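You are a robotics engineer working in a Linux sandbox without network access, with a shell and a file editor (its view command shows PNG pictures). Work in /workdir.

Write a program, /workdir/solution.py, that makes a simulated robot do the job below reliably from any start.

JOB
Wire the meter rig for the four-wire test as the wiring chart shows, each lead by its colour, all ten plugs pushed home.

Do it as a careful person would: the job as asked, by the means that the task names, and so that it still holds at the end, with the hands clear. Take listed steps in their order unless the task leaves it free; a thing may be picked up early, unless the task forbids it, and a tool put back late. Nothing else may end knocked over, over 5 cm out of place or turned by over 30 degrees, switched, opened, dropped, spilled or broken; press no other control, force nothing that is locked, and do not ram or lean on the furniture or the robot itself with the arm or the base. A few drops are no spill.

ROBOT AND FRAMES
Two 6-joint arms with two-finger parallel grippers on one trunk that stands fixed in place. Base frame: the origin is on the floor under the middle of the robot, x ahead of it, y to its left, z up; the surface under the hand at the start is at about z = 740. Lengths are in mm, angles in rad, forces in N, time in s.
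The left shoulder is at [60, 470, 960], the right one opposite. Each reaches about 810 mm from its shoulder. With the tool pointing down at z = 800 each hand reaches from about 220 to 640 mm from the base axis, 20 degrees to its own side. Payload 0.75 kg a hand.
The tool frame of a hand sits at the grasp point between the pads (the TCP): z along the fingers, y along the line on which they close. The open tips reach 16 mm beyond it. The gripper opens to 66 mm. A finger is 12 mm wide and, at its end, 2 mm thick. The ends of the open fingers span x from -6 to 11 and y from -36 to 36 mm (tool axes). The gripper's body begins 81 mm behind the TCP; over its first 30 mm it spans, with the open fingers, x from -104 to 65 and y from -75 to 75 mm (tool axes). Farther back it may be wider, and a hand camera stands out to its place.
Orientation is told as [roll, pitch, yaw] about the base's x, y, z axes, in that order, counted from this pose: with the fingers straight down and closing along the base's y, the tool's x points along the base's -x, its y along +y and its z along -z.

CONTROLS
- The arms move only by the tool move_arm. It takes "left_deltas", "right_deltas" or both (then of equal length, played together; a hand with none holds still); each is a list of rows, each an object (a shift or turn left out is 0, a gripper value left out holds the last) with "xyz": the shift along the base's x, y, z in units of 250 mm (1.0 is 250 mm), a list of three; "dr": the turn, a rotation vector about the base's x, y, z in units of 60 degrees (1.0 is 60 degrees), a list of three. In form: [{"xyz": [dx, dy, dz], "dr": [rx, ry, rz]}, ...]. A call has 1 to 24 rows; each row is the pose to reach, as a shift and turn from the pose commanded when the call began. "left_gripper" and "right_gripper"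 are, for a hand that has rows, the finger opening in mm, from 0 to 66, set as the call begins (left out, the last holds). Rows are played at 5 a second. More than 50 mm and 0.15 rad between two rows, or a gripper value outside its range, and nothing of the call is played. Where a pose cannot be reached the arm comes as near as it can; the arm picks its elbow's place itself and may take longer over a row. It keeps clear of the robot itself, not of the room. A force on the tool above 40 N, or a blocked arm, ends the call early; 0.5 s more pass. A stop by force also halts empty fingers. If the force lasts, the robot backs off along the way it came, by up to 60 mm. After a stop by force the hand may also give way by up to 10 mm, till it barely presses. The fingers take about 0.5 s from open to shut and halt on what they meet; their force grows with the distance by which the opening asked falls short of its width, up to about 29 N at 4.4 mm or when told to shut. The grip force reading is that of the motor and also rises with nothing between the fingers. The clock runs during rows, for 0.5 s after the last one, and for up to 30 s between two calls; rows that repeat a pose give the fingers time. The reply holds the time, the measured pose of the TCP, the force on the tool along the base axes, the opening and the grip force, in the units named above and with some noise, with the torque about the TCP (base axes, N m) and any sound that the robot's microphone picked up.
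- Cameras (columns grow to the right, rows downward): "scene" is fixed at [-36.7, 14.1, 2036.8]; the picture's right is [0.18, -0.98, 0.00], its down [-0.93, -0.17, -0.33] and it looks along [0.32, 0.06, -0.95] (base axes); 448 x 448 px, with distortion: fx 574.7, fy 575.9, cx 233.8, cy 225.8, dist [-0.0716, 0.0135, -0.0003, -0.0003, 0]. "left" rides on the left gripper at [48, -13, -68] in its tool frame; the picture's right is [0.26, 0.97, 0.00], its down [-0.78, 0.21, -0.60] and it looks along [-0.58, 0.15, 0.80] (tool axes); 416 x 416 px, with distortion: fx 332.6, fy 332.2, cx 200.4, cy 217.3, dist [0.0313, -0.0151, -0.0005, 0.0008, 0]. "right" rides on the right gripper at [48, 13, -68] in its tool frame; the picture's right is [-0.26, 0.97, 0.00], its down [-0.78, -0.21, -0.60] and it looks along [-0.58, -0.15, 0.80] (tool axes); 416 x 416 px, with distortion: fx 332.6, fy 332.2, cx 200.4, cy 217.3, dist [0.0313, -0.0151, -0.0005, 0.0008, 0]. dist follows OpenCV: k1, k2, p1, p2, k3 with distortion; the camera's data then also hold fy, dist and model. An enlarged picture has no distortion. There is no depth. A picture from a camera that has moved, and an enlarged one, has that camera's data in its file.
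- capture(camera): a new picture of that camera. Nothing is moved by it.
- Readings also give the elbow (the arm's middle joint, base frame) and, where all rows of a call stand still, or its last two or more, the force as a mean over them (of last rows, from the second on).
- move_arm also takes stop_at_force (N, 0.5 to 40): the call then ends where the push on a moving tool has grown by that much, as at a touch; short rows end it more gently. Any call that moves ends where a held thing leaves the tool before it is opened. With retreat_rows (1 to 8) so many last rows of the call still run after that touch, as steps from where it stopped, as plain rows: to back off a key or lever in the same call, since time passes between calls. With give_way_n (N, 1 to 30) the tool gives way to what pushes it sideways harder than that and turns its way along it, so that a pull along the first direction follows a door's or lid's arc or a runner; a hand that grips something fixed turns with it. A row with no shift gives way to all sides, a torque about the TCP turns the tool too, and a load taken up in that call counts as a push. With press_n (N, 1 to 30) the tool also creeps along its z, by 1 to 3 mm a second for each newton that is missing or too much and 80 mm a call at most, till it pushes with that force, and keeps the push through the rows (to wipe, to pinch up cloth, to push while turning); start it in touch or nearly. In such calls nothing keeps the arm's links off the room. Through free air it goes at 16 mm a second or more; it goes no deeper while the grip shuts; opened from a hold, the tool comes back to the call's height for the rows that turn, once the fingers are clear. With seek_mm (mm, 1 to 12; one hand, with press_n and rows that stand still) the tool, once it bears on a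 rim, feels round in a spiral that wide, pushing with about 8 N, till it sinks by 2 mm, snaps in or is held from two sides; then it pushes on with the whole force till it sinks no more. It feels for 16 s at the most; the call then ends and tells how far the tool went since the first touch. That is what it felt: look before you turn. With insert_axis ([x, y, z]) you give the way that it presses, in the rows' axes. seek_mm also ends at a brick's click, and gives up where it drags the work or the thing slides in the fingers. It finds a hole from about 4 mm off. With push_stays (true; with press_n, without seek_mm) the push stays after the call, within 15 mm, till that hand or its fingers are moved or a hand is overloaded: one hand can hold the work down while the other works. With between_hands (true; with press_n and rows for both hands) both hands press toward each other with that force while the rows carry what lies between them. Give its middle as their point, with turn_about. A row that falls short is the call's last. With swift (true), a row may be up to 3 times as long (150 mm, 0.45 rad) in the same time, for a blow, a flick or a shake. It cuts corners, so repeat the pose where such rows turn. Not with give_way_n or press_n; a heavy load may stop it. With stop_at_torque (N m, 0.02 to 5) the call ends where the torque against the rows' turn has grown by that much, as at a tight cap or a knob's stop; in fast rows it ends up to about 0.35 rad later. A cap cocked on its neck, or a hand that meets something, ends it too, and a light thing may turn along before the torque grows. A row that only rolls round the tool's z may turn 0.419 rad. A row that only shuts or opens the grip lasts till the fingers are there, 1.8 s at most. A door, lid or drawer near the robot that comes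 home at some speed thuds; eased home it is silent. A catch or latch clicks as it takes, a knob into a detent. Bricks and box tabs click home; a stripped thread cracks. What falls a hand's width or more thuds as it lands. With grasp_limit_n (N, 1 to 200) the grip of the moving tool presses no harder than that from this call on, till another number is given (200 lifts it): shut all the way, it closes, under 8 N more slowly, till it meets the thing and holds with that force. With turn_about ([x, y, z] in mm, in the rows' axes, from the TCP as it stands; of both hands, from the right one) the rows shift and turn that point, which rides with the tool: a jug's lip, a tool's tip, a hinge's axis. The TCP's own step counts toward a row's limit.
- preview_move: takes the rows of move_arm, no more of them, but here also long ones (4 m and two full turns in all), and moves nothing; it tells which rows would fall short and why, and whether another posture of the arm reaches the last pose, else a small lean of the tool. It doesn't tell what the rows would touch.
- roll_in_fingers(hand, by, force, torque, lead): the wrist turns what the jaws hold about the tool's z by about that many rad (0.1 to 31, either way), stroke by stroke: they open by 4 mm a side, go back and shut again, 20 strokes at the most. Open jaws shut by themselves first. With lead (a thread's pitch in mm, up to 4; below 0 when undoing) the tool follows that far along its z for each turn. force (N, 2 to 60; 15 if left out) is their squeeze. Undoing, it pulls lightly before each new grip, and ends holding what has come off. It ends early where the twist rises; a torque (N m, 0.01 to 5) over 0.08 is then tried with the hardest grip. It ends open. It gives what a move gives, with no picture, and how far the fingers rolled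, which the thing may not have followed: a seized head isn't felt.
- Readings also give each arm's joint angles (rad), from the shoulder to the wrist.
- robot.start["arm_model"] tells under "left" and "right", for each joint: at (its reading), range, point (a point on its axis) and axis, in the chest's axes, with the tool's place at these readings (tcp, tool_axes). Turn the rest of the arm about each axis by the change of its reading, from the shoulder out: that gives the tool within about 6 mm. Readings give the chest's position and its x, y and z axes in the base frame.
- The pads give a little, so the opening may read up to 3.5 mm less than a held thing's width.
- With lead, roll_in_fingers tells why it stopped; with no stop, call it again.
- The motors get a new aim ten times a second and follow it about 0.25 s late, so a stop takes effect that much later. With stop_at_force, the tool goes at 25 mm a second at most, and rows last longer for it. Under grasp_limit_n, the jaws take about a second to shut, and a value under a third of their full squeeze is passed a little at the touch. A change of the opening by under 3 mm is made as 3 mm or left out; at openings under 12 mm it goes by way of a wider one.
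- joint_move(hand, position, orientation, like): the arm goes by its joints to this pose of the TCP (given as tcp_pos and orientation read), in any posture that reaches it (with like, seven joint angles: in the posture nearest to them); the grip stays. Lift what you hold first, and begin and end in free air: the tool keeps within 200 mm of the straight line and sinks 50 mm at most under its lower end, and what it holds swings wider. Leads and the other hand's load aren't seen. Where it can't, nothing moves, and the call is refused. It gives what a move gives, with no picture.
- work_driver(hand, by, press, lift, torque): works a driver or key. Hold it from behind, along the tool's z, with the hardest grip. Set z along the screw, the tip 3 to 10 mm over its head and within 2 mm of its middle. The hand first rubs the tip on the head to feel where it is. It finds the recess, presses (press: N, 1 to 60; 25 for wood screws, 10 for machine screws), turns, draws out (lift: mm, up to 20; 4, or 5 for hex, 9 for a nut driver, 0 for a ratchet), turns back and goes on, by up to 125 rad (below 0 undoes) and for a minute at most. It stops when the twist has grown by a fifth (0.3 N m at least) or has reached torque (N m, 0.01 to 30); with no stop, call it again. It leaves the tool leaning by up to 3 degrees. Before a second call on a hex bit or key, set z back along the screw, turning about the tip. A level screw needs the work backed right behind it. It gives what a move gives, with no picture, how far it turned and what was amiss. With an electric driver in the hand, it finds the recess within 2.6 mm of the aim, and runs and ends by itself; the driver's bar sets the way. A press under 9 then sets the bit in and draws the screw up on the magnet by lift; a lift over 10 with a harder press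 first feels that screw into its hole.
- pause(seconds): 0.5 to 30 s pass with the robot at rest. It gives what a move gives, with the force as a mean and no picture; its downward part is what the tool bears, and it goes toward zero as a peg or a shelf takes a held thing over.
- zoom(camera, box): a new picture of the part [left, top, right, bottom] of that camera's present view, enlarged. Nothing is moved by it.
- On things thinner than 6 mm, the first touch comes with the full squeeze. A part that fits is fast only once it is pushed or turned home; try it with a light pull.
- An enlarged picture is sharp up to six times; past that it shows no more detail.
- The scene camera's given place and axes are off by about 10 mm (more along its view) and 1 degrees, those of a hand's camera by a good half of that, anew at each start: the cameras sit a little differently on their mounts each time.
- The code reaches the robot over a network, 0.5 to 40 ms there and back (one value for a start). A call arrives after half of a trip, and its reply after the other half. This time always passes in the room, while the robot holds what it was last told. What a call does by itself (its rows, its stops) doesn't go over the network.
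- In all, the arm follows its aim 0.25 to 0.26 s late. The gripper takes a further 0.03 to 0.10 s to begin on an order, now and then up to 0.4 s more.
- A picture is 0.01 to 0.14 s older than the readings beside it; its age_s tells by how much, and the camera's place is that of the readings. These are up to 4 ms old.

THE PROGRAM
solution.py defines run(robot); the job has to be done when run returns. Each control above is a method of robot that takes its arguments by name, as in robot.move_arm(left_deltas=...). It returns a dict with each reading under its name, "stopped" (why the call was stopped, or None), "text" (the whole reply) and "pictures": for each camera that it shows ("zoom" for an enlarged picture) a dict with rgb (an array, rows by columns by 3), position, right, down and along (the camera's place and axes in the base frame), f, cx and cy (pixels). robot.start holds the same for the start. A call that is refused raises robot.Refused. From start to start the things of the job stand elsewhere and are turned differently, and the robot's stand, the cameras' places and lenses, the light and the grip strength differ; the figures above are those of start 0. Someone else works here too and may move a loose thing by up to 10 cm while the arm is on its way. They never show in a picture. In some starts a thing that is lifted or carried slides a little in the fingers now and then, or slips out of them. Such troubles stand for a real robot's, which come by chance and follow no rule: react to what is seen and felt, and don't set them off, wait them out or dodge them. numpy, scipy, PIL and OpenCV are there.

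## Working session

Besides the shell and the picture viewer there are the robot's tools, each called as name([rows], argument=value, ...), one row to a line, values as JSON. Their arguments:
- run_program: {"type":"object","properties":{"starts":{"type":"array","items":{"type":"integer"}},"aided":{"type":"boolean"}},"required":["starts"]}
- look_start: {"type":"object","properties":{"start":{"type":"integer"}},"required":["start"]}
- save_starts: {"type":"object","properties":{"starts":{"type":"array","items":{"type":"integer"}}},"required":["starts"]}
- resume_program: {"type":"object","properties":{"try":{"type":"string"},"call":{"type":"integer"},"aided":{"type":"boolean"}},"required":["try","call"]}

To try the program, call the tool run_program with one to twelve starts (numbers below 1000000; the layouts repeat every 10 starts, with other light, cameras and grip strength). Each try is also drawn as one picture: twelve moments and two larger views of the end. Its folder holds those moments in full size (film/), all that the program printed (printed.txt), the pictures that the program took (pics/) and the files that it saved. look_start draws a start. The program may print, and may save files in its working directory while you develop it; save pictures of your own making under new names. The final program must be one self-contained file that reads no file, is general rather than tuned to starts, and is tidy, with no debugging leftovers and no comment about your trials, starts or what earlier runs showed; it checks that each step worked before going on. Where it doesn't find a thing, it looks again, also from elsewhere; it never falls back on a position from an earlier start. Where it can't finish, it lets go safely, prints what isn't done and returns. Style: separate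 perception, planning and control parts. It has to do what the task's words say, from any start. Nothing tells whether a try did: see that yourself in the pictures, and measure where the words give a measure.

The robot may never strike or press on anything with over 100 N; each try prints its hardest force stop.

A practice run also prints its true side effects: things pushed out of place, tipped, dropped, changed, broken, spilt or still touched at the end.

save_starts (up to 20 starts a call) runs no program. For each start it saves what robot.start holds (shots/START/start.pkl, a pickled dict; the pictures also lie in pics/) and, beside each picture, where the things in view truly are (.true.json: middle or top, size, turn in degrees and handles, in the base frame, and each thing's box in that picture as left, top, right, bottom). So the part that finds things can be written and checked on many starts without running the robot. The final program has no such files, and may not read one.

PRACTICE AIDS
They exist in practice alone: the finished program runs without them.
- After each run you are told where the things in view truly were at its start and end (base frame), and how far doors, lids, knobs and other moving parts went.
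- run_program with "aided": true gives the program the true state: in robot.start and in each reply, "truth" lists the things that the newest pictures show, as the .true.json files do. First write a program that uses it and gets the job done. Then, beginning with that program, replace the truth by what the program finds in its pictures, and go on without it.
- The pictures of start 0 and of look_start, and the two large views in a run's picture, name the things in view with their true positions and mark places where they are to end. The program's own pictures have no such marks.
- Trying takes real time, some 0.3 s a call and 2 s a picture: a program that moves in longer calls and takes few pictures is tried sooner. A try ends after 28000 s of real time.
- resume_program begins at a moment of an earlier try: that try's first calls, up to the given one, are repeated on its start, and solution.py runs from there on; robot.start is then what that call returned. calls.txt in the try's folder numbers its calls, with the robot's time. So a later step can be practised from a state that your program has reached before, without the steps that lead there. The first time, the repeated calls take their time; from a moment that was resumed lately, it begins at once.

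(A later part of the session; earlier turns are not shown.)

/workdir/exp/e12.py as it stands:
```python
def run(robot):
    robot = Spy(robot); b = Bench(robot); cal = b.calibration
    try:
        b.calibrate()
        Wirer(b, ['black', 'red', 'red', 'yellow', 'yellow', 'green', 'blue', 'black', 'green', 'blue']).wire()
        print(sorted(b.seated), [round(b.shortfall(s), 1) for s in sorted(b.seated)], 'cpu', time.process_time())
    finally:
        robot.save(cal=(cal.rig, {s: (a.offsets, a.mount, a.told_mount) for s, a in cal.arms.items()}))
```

```bash
cd /workdir && cat build.sh && wc -l src/*.py exp/spy.py exp/e12.py && cat src/00_head.py src/10_geometry.py src/20_edges.py src/22_models.py
```

```text
#!/bin/bash
# usage: build.sh [extra files appended after src]
cd /workdir
python3 - "$@" <<'P'
import glob,sys
parts=[open(f).read().strip('\n') for f in sorted(glob.glob('src/*.py'))+sys.argv[1:]]
open('solution.py','w').write('\n\n\n'.join(parts)+'\n')
P
python3 -c "import ast;ast.parse(open('/workdir/solution.py').read())" && wc -l solution.py
   38 src/00_head.py
  126 src/10_geometry.py
  165 src/20_edges.py
  144 src/22_models.py
   93 src/24_rig.py
  141 src/30_calibration.py
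  191 src/40_mat.py
  148 src/45_plan.py
  148 src/50_hand.py
  124 src/60_bench.py
  174 src/70_work.py
   25 exp/spy.py
    8 exp/e12.py
 1525 total
"""Wire the meter rig for the four-wire test with five patch leads.

Lengths are in mm and angles in rad; a pose is a 4 x 4 matrix in the base frame.
A plug's frame sits on the front of its body with x along the pin. The rig's frame
sits mid-way along the row of sockets with x into them, y to the left and z up.
"""

from collections import Counter, namedtuple
from itertools import product

import cv2
import numpy as np
from scipy.optimize import least_squares
from scipy.spatial import ConvexHull
from scipy.spatial.transform import Rotation

SIDES = {"left": 1.0, "right": -1.0}
FINGERS_DOWN = np.diag([-1.0, 1.0, -1.0])
ELBOW_STRAIGHT = 0.21
WIDEST_HEADING = 1.95
PICTURE_SIZE = 416
EDGES_PER_CLUE = 6.0
TABLE_Z = 740.0
STAND_EDGE, STAND_TOP = 190.0, 835.0

# A finger's end in the tool frame.
TIP_Z, TIP_FRONT, TIP_REAR, TIP_THICKNESS = 15.1, -1.3, 8.7, 1.7
FINGERTIP = np.array([(TIP_FRONT + TIP_REAR) / 2, 0.0, TIP_Z])
WIDE_GAP, PICK_GAP = 66.0, 22.0

# The plugs.
BODY_LENGTH, BODY_HALF, PIN_LENGTH, PLUG_LENGTH = 32.0, 6.0, 16.5, 42.0

# The rig: its sockets from left to right, and the heights of its top and foot over them.
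SOCKET_Y = (213.0, 173.0, 111.0, 71.0, 9.0, -31.0, -71.0, -111.0, -173.0, -213.0)
RED_SOCKETS = (1, 2, 4, 5, 8)
RIG_TOP, RIG_FOOT, RIG_DEPTH, RIG_HALF = 22.0, -34.0, 110.0, 241.0
SOCKET_Z = TABLE_Z - RIG_FOOT
# ======================================================================
# Geometry
# ======================================================================

X, Y, Z = np.eye(3)
POSE_SCALE = np.array([1.0, 1.0, 1.0, 0.005, 0.005, 0.005])


def turn(rotvec):
    """Rotation matrix of a rotation vector."""
    return cv2.Rodrigues(np.asarray(rotvec, float))[0]


def pose_of(rotation=np.eye(3), position=(0.0, 0.0, 0.0)):
    pose = np.eye(4)
    pose[:3, :3], pose[:3, 3] = rotation, position
    return pose


def step_pose(step):
    """Pose of a six-vector: shift, then rotation vector."""
    return pose_of(turn(step[3:6]), step[:3])


def pose_step(pose):
    """Six-vector of a pose; the inverse of step_pose."""
    return np.r_[pose[:3, 3], Rotation.from_matrix(pose[:3, :3]).as_rotvec()]


def inverse(pose):
    return pose_of(pose[:3, :3].T, -pose[:3, :3].T @ pose[:3, 3])


def apply(pose, points):
    return np.asarray(points, float) @ pose[:3, :3].T + pose[:3, 3]


def shifted(pose, shift):
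    """The pose moved along the base axes."""
    return pose_of(pose[:3, :3], pose[:3, 3] + np.asarray(shift, float))


def along(pose, distance):
    """The pose moved along its own x."""
    return shifted(pose, distance * pose[:3, 0])


def flat_pose(x, y, z, heading):
    return pose_of(turn(heading * Z), (x, y, z))


def heading_of(pose):
    return np.arctan2(pose[1, 0], pose[0, 0])


def pose_gap(start, end):
    """Shift and turn, both in base axes, that take one pose to another."""
    return np.r_[end[:3, 3] - start[:3, 3], Rotation.from_matrix(end[:3, :3] @ start[:3, :3].T).as_rotvec()]


def blend(start, end, share):
    gap = pose_gap(start, end) * share
    return pose_of(turn(gap[3:]) @ start[:3, :3], start[:3, 3] + gap[:3])


def unit(vectors):
    vectors = np.asarray(vectors, float)
    return vectors / np.maximum(np.linalg.norm(vectors, axis=-1, keepdims=True), 1e-12)


def tool_rotation(heading=0.0, pitch=0.0, roll=0.0):
    """Fingers down, leaned forward by pitch, rolled about the heading, then headed."""
    return turn(heading * Z) @ turn(roll * X) @ turn(-pitch * Y) @ FINGERS_DOWN


def tool_heading(tool):
    return np.arctan2(-tool[0, 1], tool[1, 1])


class Kinematics:
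    """The six joints of one arm, as the robot describes them."""

    MOVING = [0, 1, 3, 4, 5, 6]
    EASY = np.array([0.5, 0.2, 1.4, 0.0, 1.4, 0.5])
    STIFFNESS = 1000.0 * np.array([95.0, 330.0, 340.0, 90.0, 150.0, 50.0])
    LEVER = np.array([1.0, 1.0, 1.0, 200.0, 200.0, 200.0])

    def __init__(self, start, side):
        model = start["arm_model"][side]
        chest = pose_of(position=np.round(start["chest position"]))
        self.rest = np.array(model["at"])[self.MOVING]
        self.points = apply(chest, model["point"])[self.MOVING]
        self.axes = unit(np.array(model["axis"])[self.MOVING])
        self.low, self.high = np.array(model["range"])[self.MOVING].T
        self.low[2] = ELBOW_STRAIGHT
        self.tool = chest @ pose_of(Rotation.from_matrix(np.transpose(model["tool_axes"])).as_matrix(), model["tcp"])

    def chain(self, angles):
        """Tool pose, and the joints' points and axes, at these angles."""
        link, points, axes = np.eye(4), [], []
        for point, axis, angle in zip(self.points, self.axes, angles - self.rest):
            points.append(link[:3, :3] @ point + link[:3, 3])
            axes.append(link[:3, :3] @ axis)
            rotation = turn(axis * angle)
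            link = link @ pose_of(rotation, point - rotation @ point)
        return link @ self.tool, np.array(points), np.array(axes)

    def forward(self, angles):
        return self.chain(angles)[0]

    def jacobian(self, angles):
        tool, points, axes = self.chain(angles)
        return tool, np.vstack([np.cross(axes, tool[:3, 3] - points).T, axes.T])

    def solve(self, pose, guess):
        """Angles nearest the guess that give the pose, and the miss in mm."""
        angles, miss = np.array(guess, float), np.inf
        for _ in range(40):
            tool, jacobian = self.jacobian(angles)
            error, jacobian = pose_gap(tool, pose) * self.LEVER, jacobian * self.LEVER[:, None]
            last, miss = miss, np.linalg.norm(error)
            if miss < 0.01 or abs(last - miss) < 1e-3 * miss:
                break
            step = np.linalg.solve(jacobian.T @ jacobian + np.eye(6), jacobian.T @ error)
            angles = np.clip(angles + step * min(1.0, 0.4 / np.abs(step).max()), self.low, self.high)
        return angles, miss
# ======================================================================
# Perception: pictures and edge fitting
# ======================================================================


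class Picture:
    """An undistorted picture, the pose of its camera and the solids that stand in its way."""

    def __init__(self, data, pose, blockers=()):
        self.rgb = data["rgb"].astype(np.float32)
        self.f, self.centre = data["f"], np.array([data["cx"], data["cy"]])
        self.pose, self.blockers = pose, blockers
        self.blurred = {}

    def project(self, points):
        local = apply(inverse(self.pose), points)
        return local[..., :2] / np.maximum(local[..., 2:], 1.0) * self.f + self.centre

    def sight(self, pixels):
        """The directions in which these pixels look."""
        local = np.concatenate([(pixels - self.centre) / self.f, np.ones_like(pixels[..., :1])], axis=-1)
        return local @ self.pose[:3, :3].T

    def on_level(self, pixels, z):
        """The points at a height that these pixels show; far away for those that look over it."""
        sight = self.sight(pixels)
        return self.pose[:3, 3] + sight * (z - self.pose[2, 3]) / np.minimum(sight[..., 2:], -0.05)

    def shows(self, points, margin=0.0):
        """Which points are in the picture and clear, by the margin, of what stands in its way."""
        pixels = self.project(points)
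        shown = np.all((pixels >= 3.0) & (pixels <= PICTURE_SIZE - 4.0), axis=-1)
        for solid in self.blockers:
            shown[shown] = ~solid.crossed(self.pose[:3, 3], points[shown], margin)
        return shown

    def clear_map(self, step=4):
        """One for each pixel that looks past the fingers, else zero."""
        pixels = np.stack(np.meshgrid(*[np.arange(step / 2, PICTURE_SIZE, step)] * 2), axis=-1)
        clear = self.shows(self.pose[:3, 3] + 200.0 * self.sight(pixels), 2.5).astype(np.float32)
        return cv2.resize(clear, (PICTURE_SIZE, PICTURE_SIZE), interpolation=cv2.INTER_NEAREST)

    def sample(self, pixels, blur):
        """Colours at a two-dimensional array of pixels."""
        blur = round(blur, 1)
        if blur not in self.blurred:
            self.blurred[blur] = cv2.GaussianBlur(self.rgb, (0, 0), blur)
        return cv2.remap(self.blurred[blur], pixels.astype(np.float32), None, cv2.INTER_LINEAR,
                         borderMode=cv2.BORDER_REPLICATE)


def reported_camera(data):
    axes = np.transpose([data["right"], data["down"], data["along"]])
    return pose_of(Rotation.from_matrix(axes).as_matrix(), data["position"])


class Solid:
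    """A convex body given by its corners."""

    def __init__(self, corners):
        self.corners = np.asarray(corners, float)
        self.planes = np.unique(ConvexHull(self.corners).equations.round(5), axis=0)

    def crossed(self, eye, points, margin=0.0, beyond=False):
        """Which lines of sight from the eye to the points (or on past them) meet the body."""
        height = self.planes[:, :3] @ eye + self.planes[:, 3] - margin
        rate = (points - eye) @ self.planes[:, :3].T
        at = -height / np.where(np.abs(rate) < 1e-9, 1e-9, rate)
        enter = np.where(rate < 0, at, 0.0).max(-1)
        leave = np.where(rate >= 0, at, np.inf).min(-1)
        return enter < (leave if beyond else np.minimum(leave, 1.0))

    def outline(self, eye, spacing):
        """Points of the silhouette from the eye, with their outward directions."""
        sight = self.corners - eye
        ahead = unit(unit(sight).mean(0))
        across = np.linalg.svd(ahead[None])[2][1:]
        flat = sight @ across.T / (sight @ ahead)[:, None]
        ring = self.corners[ConvexHull(flat).vertices]
        edges = np.roll(ring, -1, axis=0) - ring
        ends = np.r_[0.0, np.cumsum(np.linalg.norm(edges, axis=1))]
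        walked = np.arange(spacing / 2, ends[-1], spacing)
        index = np.searchsorted(ends, walked) - 1
        points = ring[index] + unit(edges[index]) * (walked - ends[index])[:, None]
        outward = unit(np.cross(edges[index], points - eye))
        outward *= np.sign(np.sum(outward * (points - self.corners.mean(0)), axis=1))[:, None]
        return points, outward, unit(edges[index])


Edges = namedtuple("Edges", "points outward tangents contrast")
Fit = namedtuple("Fit", "pose information found share")


def join_edges(parts):
    return Edges(*(np.vstack(column) for column in zip(*parts)))


def pick_edges(edges, keep):
    return Edges(*(column[keep] for column in edges))


def search_edges(picture, pixels, normals, contrast, reach):
    """Distance along each normal to where the colour falls by its contrast, and the step's size."""
    blur = max(0.7, reach / 8.0)
    spacing = max(0.5, reach / 12.0)
    count = int(np.ceil(reach / spacing))
    offsets = np.arange(-count - 2, count + 3) * spacing
    profile = picture.sample(pixels[:, None] + offsets[None, :, None] * normals[:, None], blur)
    level = np.einsum("nkc,nc->nk", profile, contrast)
    fall = (level[:, :-2] - level[:, 2:]) / (2 * spacing) * 2.5 * np.hypot(blur, 0.8)
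    offsets = offsets[1:-1]
    peak = (fall[:, 1:-1] >= fall[:, :-2]) & (fall[:, 1:-1] >= fall[:, 2:])
    favour = np.exp(-0.5 * (offsets[1:-1] / reach) ** 2)
    best = np.argmax(np.where(peak, fall[:, 1:-1] * favour, -np.inf), axis=1) + 1
    rows = np.arange(len(best))
    before, top, after = fall[rows, best - 1], fall[rows, best], fall[rows, best + 1]
    fine = 0.5 * (before - after) / np.minimum(before - 2 * top + after, -1e-6)
    return offsets[best] + np.clip(fine, -1, 1) * spacing, np.where(peak.any(1), top, 0.0)


def fit_edges(views, guess, spread, reaches, prior=None, least_step=8.0, margin=1.5):
    """Pose of a model that lays its edges on those of the pictures.

    A view is a picture and a function giving the edges seen from an eye (both in model axes).
    The spread says how far the pose may lie from the prior; the reaches (mm) narrow the search.
    """
    pose, prior = guess.copy(), guess if prior is None else prior
    stiffness = np.diag(1.0 / np.square(spread))
    information, found, share = np.zeros((6, 6)), 0, 0.0
    for reach in reaches:
        rows, misses, steps, limits = [], [], [], []
        for picture, edges_from in views:
            eye = apply(inverse(pose), picture.pose[:3, 3])
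            edges = edges_from(eye)
            edges = pick_edges(edges, picture.shows(apply(pose, edges.points), margin))
            if not len(edges.points):
                continue
            pixels = picture.project(apply(pose, edges.points))
            slopes = np.stack([picture.project(apply(pose, edges.points + 0.01 * axis)) - pixels
                               for axis in (X, Y, Z)], axis=-1) / 0.01
            run = unit(np.einsum("nij,nj->ni", slopes, edges.tangents))
            normals = np.stack([run[:, 1], -run[:, 0]], axis=1)
            normals *= np.sign(np.einsum("ni,nij,nj->n", normals, slopes, edges.outward))[:, None]
            scale = picture.f / np.median(np.linalg.norm(edges.points - eye, axis=1))
            reach_px = max(2.0, reach * scale)
            miss, step = search_edges(picture, pixels, normals, edges.contrast, reach_px)
            push = np.einsum("ni,nij->nj", normals, slopes)
            noise = max(0.5, 0.08 * scale)
            rows.append(np.hstack([push, np.cross(edges.points, push)]) / noise)
            misses.append(miss / noise)
            steps.append(step)
            limits.append(np.full(len(miss), max(1.0, 0.3 * reach_px / noise)))
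        if not rows:
            return Fit(pose, information, 0, 0.0)
        rows, misses, steps, limits = np.vstack(rows), *map(np.concatenate, (misses, steps, limits))
        trust = np.clip(steps / least_step - 0.7, 0.0, 1.0) / EDGES_PER_CLUE
        change, away = np.zeros(6), pose_step(inverse(prior) @ pose)
        for widen in (3.0, 1.7, 1.0, 1.0):
            weights = trust / (1.0 + ((misses - rows @ change) / (limits * widen)) ** 2) ** 2
            information = rows.T @ (rows * weights[:, None])
            change = np.linalg.solve(information + stiffness, rows.T @ (weights * misses) - stiffness @ away)
        pose = pose @ step_pose(change)
        agree = (steps > least_step) & (np.abs(misses - rows @ change) < 2.5)
        found, share = int(agree.sum()), float(agree.mean())
    return Fit(pose, information, found, share)
# ======================================================================
# Perception: what the fingers, the plugs and the rig look like
# ======================================================================

DARK, BLUE, WHITE, GREY = (38, 38, 38), (55, 90, 145), (205, 202, 192), (140, 143, 150)
RED, ORANGE, BRIGHT, MAT = (165, 40, 38), (245, 185, 95), (240, 238, 232), (100, 104, 112)
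RIG_BOXES = ((193.0, 96.0, BLUE), (91.0, 96.0, WHITE), (-51.0, 176.0, GREY), (-193.0, 96.0, WHITE))

# What sets a lead's colour off from its surroundings, as weights on red, green and blue.
LEAD_CONTRAST = {
    "black": (-0.33, -0.33, -0.33),
    "red": (1.0, -0.5, -0.5),
    "yellow": (0.5, 0.5, -1.0),
    "green": (-0.6, 1.0, -0.4),
    "blue": (-0.6, -0.4, 1.0),
}
PIN_CONTRAST = (0.33, 0.33, 0.33)


def finger_corners(gap, sign, height):
    """Corners, in the tool frame, of the last stretch of one finger."""
    corners = []
    for up in (0.0, height):
        for x in (TIP_FRONT - 0.36 * up, TIP_REAR + 0.194 * up):
            for y in (0.099 * up, TIP_THICKNESS + 0.449 * up):
                corners.append((x, sign * (gap / 2 - 0.06 + y), TIP_Z - up))
    return np.array(corners)


def finger_solids(tool, gap):
    return [Solid(apply(tool, finger_corners(gap, sign, 85.0))) for sign in (1, -1)]


def finger_edges(gap):
    """The fingers' silhouette near their ends."""
    solids = [Solid(finger_corners(gap, sign, 40.0)) for sign in (1, -1)]

    def edges_from(eye):
        parts = []
        for solid in solids:
            points, outward, tangents = solid.outline(eye, 0.5)
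            edges = Edges(points, outward, tangents, np.tile(LEAD_CONTRAST["black"], (len(points), 1)))
            parts.append(pick_edges(edges, points[:, 2] > TIP_Z - 33.0))
        return join_edges(parts)
    return edges_from


def lathe(profile, square=0.0):
    """A solid about the x axis from (x, radius) pairs; square pushes its four quarters apart."""
    angles = np.radians(np.add.outer(np.arange(0, 360, 90), [1.0, 30.0, 60.0, 89.0])).ravel()
    ring = np.c_[np.cos(angles), np.sin(angles)]
    return Solid([(x, *point) for x, radius in profile for point in ring * radius + np.sign(ring) * square])


PLUG_BODY = lathe([(-BODY_LENGTH, 2.3), (0.6 - BODY_LENGTH, 2.9), (-0.6, 2.9), (0.0, 2.3)], BODY_HALF - 2.9)
PLUG_RELIEF = lathe([(-PLUG_LENGTH, 3.0), (-BODY_LENGTH, 4.47)])
PLUG_PIN = lathe([(0.0, 1.8), (8.0, 2.14), (PIN_LENGTH - 2.5, 2.05), (PIN_LENGTH, 1.1)])
CORD_STUB = lathe([(-PLUG_LENGTH - 15.0, 2.0), (-PLUG_LENGTH, 1.6)])


def plug_edges(colour, with_pin=True):
    """A plug's silhouette."""
    solids = [PLUG_BODY, PLUG_RELIEF] + [PLUG_PIN] * with_pin

    def edges_from(eye):
        parts = []
        for solid in solids:
            points, outward, tangents = solid.outline(eye, 0.5)
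            keep = np.hypot(points[:, 1], points[:, 2]) > (0.0 if solid is PLUG_PIN else 2.0)
            for other in solids:
                if other is not solid:
                    keep &= ~other.crossed(eye, points, 0.3, beyond=True)
            if solid is PLUG_RELIEF:
                keep &= ~CORD_STUB.crossed(eye, points, 0.3, beyond=True)
            contrast = PIN_CONTRAST if solid is PLUG_PIN else LEAD_CONTRAST[colour]
            parts.append(pick_edges(Edges(points, outward, tangents, np.tile(contrast, (len(points), 1))), keep))
        return join_edges(parts)
    return edges_from


def bar(y, v, width, height):
    return np.array([(-1, -1), (1, -1), (1, 1), (-1, 1)]) * (width / 2, height / 2) + (y, v)


def cross(y, v, size, stroke):
    long, short = size / 2, stroke / 2
    quarter = np.array([(long, -short), (long, short), (short, short)])
    return np.vstack([quarter @ np.linalg.matrix_power([[0, 1], [-1, 0]], k) for k in range(4)]) + (y, v)


def disc(y, v, radius):
    angles = np.linspace(0, 2 * np.pi, 60, endpoint=False)
    return np.c_[np.cos(angles), np.sin(angles)] * radius + (y, v)


def rig_prints():
    """The shapes printed on the rig: (on its top?, polygon in y and x or z, colour, ground)."""
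    prints = [(True, bar(193.0, 73.0, 60.0, 20.0), DARK, BLUE),
              (True, bar(-51.0, 65.0, 54.3, 14.4), ORANGE, DARK),
              (True, bar(-51.0, 65.0, 56.0, 16.1), DARK, GREY)]
    for y in (9.0, -111.0):
        prints.append((True, bar(y, 47.0, 1.2, 35.0), DARK, GREY))
    for y in (91.0, -193.0):
        prints.append((True, bar(y, 61.1, 74.4, 50.4), BRIGHT, DARK))
        prints.append((True, bar(y, 61.1, 76.0, 52.0), DARK, WHITE))
    for socket, y in enumerate(SOCKET_Y):
        ground = BLUE if socket < 2 else GREY if 4 <= socket < 8 else WHITE
        ink = BRIGHT if socket < 2 else DARK
        prints.append((False, disc(y, 0.0, 9.0), RED if socket in RED_SOCKETS else DARK, ground))
        if ground is GREY:
            continue
        if socket in RED_SOCKETS:
            prints += [(True, cross(y + 0.15, 17.1, 10.8, 2.2), ink, ground),
                       (False, cross(y + 0.15, -18.3, 8.2, 1.7), ink, ground)]
        else:
            prints += [(True, bar(y + 0.15, 20.8, 16.2, 3.4), ink, ground),
                       (False, bar(y + 0.15, -15.4, 12.3, 2.5), ink, ground)]
    return prints


def print_edges(on_top, polygon, colour, ground):
    sides = np.roll(polygon, -1, axis=0) - polygon
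    lengths = np.linalg.norm(sides, axis=1)
    places, runs = [], []
    for start, side, length in zip(polygon, sides, lengths):
        count = max(1, int((length - 1.0) / 1.2))
        steps = length / 2 + (np.arange(count) - (count - 1) / 2) * 1.2
        places.append(start + np.outer(steps, side / length))
        runs.append(np.tile(side / length, (count, 1)))
    places, runs = np.vstack(places), np.vstack(runs)
    plane = np.array([Y, X if on_top else Z])
    contrast = unit(np.subtract(colour, ground)) / np.sqrt(3.0)
    return Edges(places @ plane + on_top * RIG_TOP * Z, np.c_[runs[:, 1], -runs[:, 0]] @ plane, runs @ plane,
                 np.tile(contrast, (len(places), 1)))


RIG_EDGES = join_edges([print_edges(*shape) for shape in rig_prints()])


def rig_edges(eye):
    """The printed edges on those faces of the rig that are seen steeply enough."""
    sight = unit(eye - RIG_EDGES.points)
    steep = np.where(RIG_EDGES.points[:, 0] > 0, sight[:, 2], -sight[:, 0])
    return pick_edges(RIG_EDGES, steep > 0.2)
```

```bash
cd /workdir && cat src/50_hand.py src/70_work.py
```

```text
# ======================================================================
# Control: one hand
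# ======================================================================


class Trouble(Exception):
    """A step did not work."""


class Hand:
    """Moves one hand to true poses, leading each joint by the lag of its friction."""

    ROW_TURN, ROWS = 0.11, 24
    LAG = np.array([0.001, 0.0125, 0.005, 0.002, 0.002, 0.002])

    def __init__(self, robot, side, model):
        self.robot, self.side, self.model = robot, side, model
        self.read(robot.start)
        self.aim = self.angles.copy()

    def read(self, reply):
        self.reported = reported_tool(reply, self.side)
        rounded = np.array(reply[f"{self.side}_joint angles"])[Kinematics.MOVING]
        self.angles = self.model.kinematics.solve(self.reported, rounded)[0]
        self.gap = reply[f"{self.side}_finger_gap"]
        self.heard = str(reply.get("heard") or "")
        debug_set(self, reply)

    @property
    def pose(self):
        return self.model.tool(self.angles)

    def look(self, box=(0, 0, PICTURE_SIZE, PICTURE_SIZE)):
        """A picture of that part of the hand camera's view."""
        data = self.robot.zoom(camera=self.side, box=[int(edge) for edge in box])["pictures"]["zoom"]
        return HandPicture(data, self.model, self.angles, self.gap)

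    @property
    def holds_plug(self):
        return 7.5 <= self.gap <= 12.6

    def look_closely(self, size=PICTURE_SIZE // 2):
        """The whole view in four enlarged parts."""
        return [self.look((left, top, left + size, top + size))
                for left, top in product((0, PICTURE_SIZE - size), repeat=2)]

    def look_at(self, points):
        """An enlarged picture of these points."""
        lens = self.robot.start["pictures"][self.side]
        local = apply(inverse(self.pose @ self.model.mount), points)
        pixels = local[:, :2] / np.maximum(local[:, 2:], 1.0) * lens["f"] + (lens["cx"], lens["cy"])
        pixels = np.clip(pixels, 0, PICTURE_SIZE)
        size = np.clip(np.ptp(pixels, axis=0).max(), PICTURE_SIZE // 5, PICTURE_SIZE).round()
        corner = np.clip((pixels.min(0) + pixels.max(0) - size) / 2, 0, PICTURE_SIZE - size).round()
        return self.look(np.r_[corner, corner + size])

    def send(self, steps, gap=None, **options):
        """Play rows of shift and turn; returns why the call was stopped, if it was."""
        options[f"{self.side}_deltas"] = [{"xyz": (step[:3] / 250.0).tolist(), "dr": (step[3:] * 3 / np.pi).tolist()}
                                          for step in steps]
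        if gap is not None:
            options[f"{self.side}_gripper"] = float(gap)
        reply = self.robot.move_arm(**options)
        self.read(reply)
        if reply["stopped"]:
            self.aim = self.angles.copy()
        return reply["stopped"]

    def path(self, poses, pace):
        """Joint angles along straight lines through the poses, slowing down toward the last."""
        path, start = [self.angles], self.pose
        for end in poses:
            gap = pose_gap(start, end)
            count = int(np.ceil(max(np.linalg.norm(gap[:3]) / pace, np.linalg.norm(gap[3:]) / self.ROW_TURN, 1e-6)))
            shares = np.arange(1, count + 1) / count
            if end is poses[-1] and count > 1:
                shares = np.r_[shares[:-1], 1.0 - 0.3 / count, 1.0]
            for share in shares:
                angles, miss = self.model.solve(blend(start, end, share), path[-1])
                if miss > 1.0:
                    raise Trouble(f"the {self.side} arm cannot reach {end[:3, 3].round()}")
                path.append(angles)
            start = end

    def move(self, *poses, pace=30.0, hold=0, gap=None):
        """Go through the poses in free air."""
        path = self.path(poses, pace)
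        slack, aims = np.clip(self.aim - self.angles, -self.LAG, self.LAG), []
        for before, angles in zip(path, path[1:]):
            slack = np.clip(slack + 10.0 * (angles - before), -self.LAG, self.LAG)
            aims.append(angles + slack)
        aims += aims[-1:] * hold
        for first in range(0, len(aims), self.ROWS):
            chunk = aims[first:first + self.ROWS]
            stopped = self.send([pose_gap(self.model.tool(self.aim), self.model.tool(aim)) for aim in chunk], gap)
            if stopped:
                raise Trouble(f"the {self.side} arm was stopped: {stopped}")
            self.aim = chunk[-1]
        self.aim = self.angles + slack

    def travel(self, pose, gap=None):
        """Go to a far pose, turning the wrist the way that stays within its range."""
        first, last = tool_heading(self.pose), tool_heading(pose)
        middle = pose_of(tool_rotation((first + last) / 2, 0.2), blend(self.pose, pose, 0.5)[:3, 3])
        route = (middle, pose) if abs(last - first) > 2.0 else (pose,)
        self.move(*route, pace=40.0, hold=1, gap=gap)

    def compliance(self, point):
        """How far a point of the tool frame gives under a force, in mm per N along the base axes."""
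        tool, jacobian = self.model.kinematics.jacobian(self.angles + self.model.offsets)
        to_point = jacobian[:3] + np.cross(jacobian[3:].T, tool[:3, :3] @ point).T
        return to_point / Kinematics.STIFFNESS @ to_point.T

    def slide(self, shift, point=(0.0, 0.0, 0.0), pace=10.0, hold=0, gap=None):
        """Shift a point of the tool frame in free air. Rows that do not turn are played more exactly."""
        tool, jacobian = self.model.kinematics.jacobian(self.angles + self.model.offsets)
        to_joints = np.linalg.inv(jacobian)[:, :3]
        to_point = jacobian[:3] + np.cross(jacobian[3:].T, tool[:3, :3] @ point).T
        start, command = self.aim - self.angles, np.array(shift, float)
        for _ in range(60):
            slack = np.clip(start + to_joints @ command, -self.LAG, self.LAG)
            command += 0.7 * (shift - to_point @ (start + to_joints @ command - slack))
        count = int(np.linalg.norm(shift) / pace) + 1
        shares = np.r_[np.arange(1, count + 1) / count, np.ones(hold)]
        stopped = self.send([np.r_[command - (1.0 - share) * np.asarray(shift), np.zeros(3)] for share in shares], gap)
        if stopped:
            raise Trouble(f"the {self.side} arm was stopped: {stopped}")
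        self.aim = self.angles + slack

    def press(self, shift, rows=1):
        """Shift the command while the hand is in touch with something; returns why it was stopped, if it was."""
        aim = self.model.solve(shifted(self.model.tool(self.aim), shift), self.aim)[0]
        stopped = self.send([np.r_[shift, np.zeros(3)] * (row + 1) / rows for row in range(rows)])
        if not stopped:
            self.aim = aim
        return stopped

    def grip(self, gap, rows=3):
        self.send([np.zeros(6)] * rows, gap)

    def bring(self, point, place, within, tries=3):
        """Slide a point of the tool frame to a place; returns what is left of the way."""
        for attempt in range(tries + 1):
            way = place - apply(self.pose, point)
            if np.linalg.norm(way) < within or attempt == tries:
                return way
            self.slide(way, point)
# ======================================================================
# Control: handling the plugs
# ======================================================================


class Wirer:
    """Takes the plugs to their sockets, one checked step at a time."""

    LIFT, LANE = 58.0, 85.0
    HOME_WITHIN = 2.2
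    MOST_STEPS = 60

    def __init__(self, bench, wiring):
        self.bench, self.wiring, self.calibration = bench, wiring, bench.calibration
        self.planner = Planner(bench.calibration, wiring, bench.seated)

    def approach(self, hand, plug):
        """Hover over a loose plug until it is seen where it is expected; returns it and the grasp."""
        found = self.planner.grasp(hand.side, plug)
        for _ in range(3):
            if not found:
                break
            hand.travel(shifted(plug.pose @ tool_on_plug(found[0]), Planner.HOVER * Z), gap=WIDE_GAP)
            expected, (plug, view) = plug, self.bench.look_again(hand, plug)
            found = self.planner.grasp(hand.side, plug, view)
            if found and np.all(np.abs(pose_gap(expected.pose, plug.pose)) < 12.0 * np.r_[1, 1, 1, 0.03, 0.03, 0.03]):
                return plug, found[0]
        raise Trouble(f"the {hand.side} hand cannot take the {plug.colour} plug")

    def close_on(self, hand, plug, grasp):
        """Lower the open fingers round a plug and shut them; returns its pose in the tool frame."""
        tool = plug.pose @ tool_on_plug(grasp)
        place = apply(tool, FINGERTIP)
        hand.move(shifted(tool, 40.0 * Z), gap=PICK_GAP, hold=1)
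        hand.move(shifted(tool, 22.0 * Z))
        for up in (12.0, 4.0, 0.0):
            hand.slide(place + up * Z - apply(hand.pose, FINGERTIP), FINGERTIP)
        way = hand.bring(FINGERTIP, place, 1.3, tries=2)
        debug('  down', way, hand.force)
        if np.linalg.norm(way) > 3.5:
            raise Trouble(f"the fingers do not get down round the {plug.colour} plug")
        hand.grip(0.0, rows=4)
        debug('  gap', hand.gap)
        if not hand.holds_plug:
            raise Trouble(f"the fingers shut to {hand.gap:.1f} mm instead of on the {plug.colour} plug")
        return squared(inverse(hand.pose) @ plug.pose)

    def lift(self, hand, plug):
        """Raise a plug that has just been gripped, first drawing it from under any that are home."""
        if any(self.planner.lies_before(plug, socket, 85.0, 35.0) for socket in self.bench.seated):
            hand.slide(7.0 * Z)
            hand.slide(-45.0 * self.calibration.rig[:3, 0])
            hand.slide((self.LIFT - 7.0) * Z, hold=1)
        else:
            hand.slide(self.LIFT * Z, hold=1)

    def carry(self, hand, held, goal):
        """Take the plug to a pose by way of the lane before the rig, high enough to clear all plugs."""
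        rig, route = self.calibration.rig, []
        for pose in (hand.pose @ held, goal):
            ahead, _, up = apply(inverse(rig), pose[:3, 3])
            route.append(shifted(pose, rig[:3, :3] @ (min(0.0, -self.LANE - ahead), 0.0, RIG_FOOT + BODY_HALF + self.LIFT - up)))
        above = shifted(goal, (route[1][2, 3] - goal[2, 3]) * Z)
        hand.move(*(pose @ inverse(held) for pose in (*route, above, goal)), pace=22.0, hold=1)

    def withdraw(self, hand, distance=55.0):
        """Open the fingers a little and draw them back along themselves."""
        hand.grip(PICK_GAP)
        hand.aim = hand.angles.copy()
        hand.slide(-15.0 * hand.pose[:3, 2], pace=8.0)
        hand.move(shifted(hand.pose, (distance - 15.0) * Z), hold=1)

    def lay_down(self, hand, held, place):
        self.carry(hand, held, shifted(place, 22.0 * Z))
        middle = apply(held, PLUG_MIDDLE)
        for up in (10.0, 2.0):
            hand.slide(apply(place, PLUG_MIDDLE) + up * Z - apply(hand.pose, middle), middle)
        self.withdraw(hand, Planner.HOVER)

    def push(self, hand, socket, held):
        """Push the held plug in, leaning against the arm's give so that it goes straight; returns its depth."""
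        into, axes = inverse(self.calibration.socket(socket)), self.calibration.rig[:3, :3]
        middle = apply(held, PLUG_MIDDLE)
        give = axes.T @ hand.compliance(middle) @ axes[:, 0]
        first = apply(into @ hand.pose, middle)
        command, trim, lead = np.zeros(3), np.zeros(3), 0.0
        for _ in range(40):
            place = apply(into @ hand.pose, middle)
            depth, lead = place[0] - PLUG_MIDDLE[0], max(0.0, command[0] - place[0] + first[0])
            debug(f'   push {depth:.1f} lead {lead:.1f} N {lead / give[0]:.1f}', place[1:], hand.force, hand.heard)
            if "snap" in hand.heard or depth > 3.0 or lead / give[0] > (30.0 if depth > -13.0 else 8.0):
                break
            trim[1:] -= 0.6 * place[1:]
            wanted = np.r_[command[0] + 2.0, give[1:] / give[0] * (lead + 1.0)] + trim
            if hand.press(axes @ (wanted - command)):
                debug('   STOP', hand.reply['stopped'], hand.heard, apply(into @ hand.pose, middle) - PLUG_MIDDLE, hand.force)
                return depth
            command = wanted
        debug('  pushed', f'{depth:.1f} N {lead / give[0]:.1f}', hand.force, np.linalg.norm(hand.force).round(1), hand.heard, 'bend', hand.angles[2].round(2))
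        hand.press(-axes @ (give / give[0] * lead), rows=2)
        return depth

    def insert(self, hand, colour, held, socket, seat):
        """Line the pin up with the socket and push the plug in; returns whether it went in."""
        hand.move(along(seat, -36.0) @ inverse(held))
        tip = apply(held, PLUG_TIP)
        for out in (13.0, 7.0, 2.0):
            hand.slide(apply(seat, -out * X) - apply(hand.pose, tip), tip)
        debug('  tip', apply(inverse(seat) @ hand.pose, tip))
        if self.push(hand, socket, held) < -9.0:
            hand.aim = hand.angles.copy()
            hand.slide(apply(seat, -28.0 * X) - apply(hand.pose, tip), tip, pace=6.0)
            return False
        self.bench.seated[socket] = Plug(colour, seat, 0.0)
        self.withdraw(hand)
        self.bench.see_socket(hand, socket, colour, seat)
        return True

    def take_step(self, step):
        hand, colour = self.bench.hands[step.side], step.plug.colour
        plug, grasp = self.approach(hand, step.plug)
        debug('  grasp', np.degrees(grasp[:2]), grasp[2:], pose_step(plug.pose) * DEG)
        held = self.close_on(hand, plug, grasp)
        self.lift(hand, plug)
        for attempt in range(4):
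            seen = self.bench.see_held(hand, colour, held)
            held = held if seen is None else seen
            seat = None if seen is None or step.socket is None else self.planner.seat(hand.side, step.socket, held)
            if seat is None:
                break
            if attempt == 0:
                self.carry(hand, held, along(seat, -46.0))
            elif self.insert(hand, colour, held, step.socket, seat):
                return
        place = self.planner.resting_place(step, held, hand.pose, self.bench.loose, self.bench.views)
        if place is None:
            raise Trouble(f"there is no place to lay the {colour} plug down")
        debug('  lay', pose_step(place) * DEG)
        self.lay_down(hand, held, place)
        if step.socket is not None:
            raise Trouble(f"the {colour} plug did not go into its socket")

    def let_go(self, hand):
        """Put down whatever is held, from as low as is safe, and raise the hand."""
        self.withdraw(hand, Planner.HOVER)

    def wanted_colours(self):
        return {colour for socket, colour in enumerate(self.wiring) if socket not in self.bench.seated}

    def wire(self):
        for _ in range(self.MOST_STEPS):
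            colours = self.wanted_colours()
            if not colours:
                return
            debug_tag('survey')
            self.bench.survey(colours)
            step = self.planner.next_step(self.bench.loose)
            if step is None:
                self.bench.search(colours)
                step = self.planner.next_step(self.bench.loose)
            debug('loose', *(f'{p.colour[:3]}({middle_of(p)[0]:.0f},{middle_of(p)[1]:.0f},{np.degrees(heading_of(p.pose)):.0f};{p.score:.2f})' for p in self.bench.loose))
            if step is None:
                return
            debug('STEP', step.plug.colour, middle_of(step.plug)[:2].round(), step[1:], 'call', debug_count())
            debug_tag('step')
            hand = self.bench.hands[step.side]
            self.planner.last_colour = step.plug.colour
            try:
                self.take_step(step)
            except Trouble as trouble:
                debug('TROUBLE', trouble)
                self.planner.setbacks[step.plug.colour] += 1
                self.let_go(hand)
            self.bench.park(hand)
```

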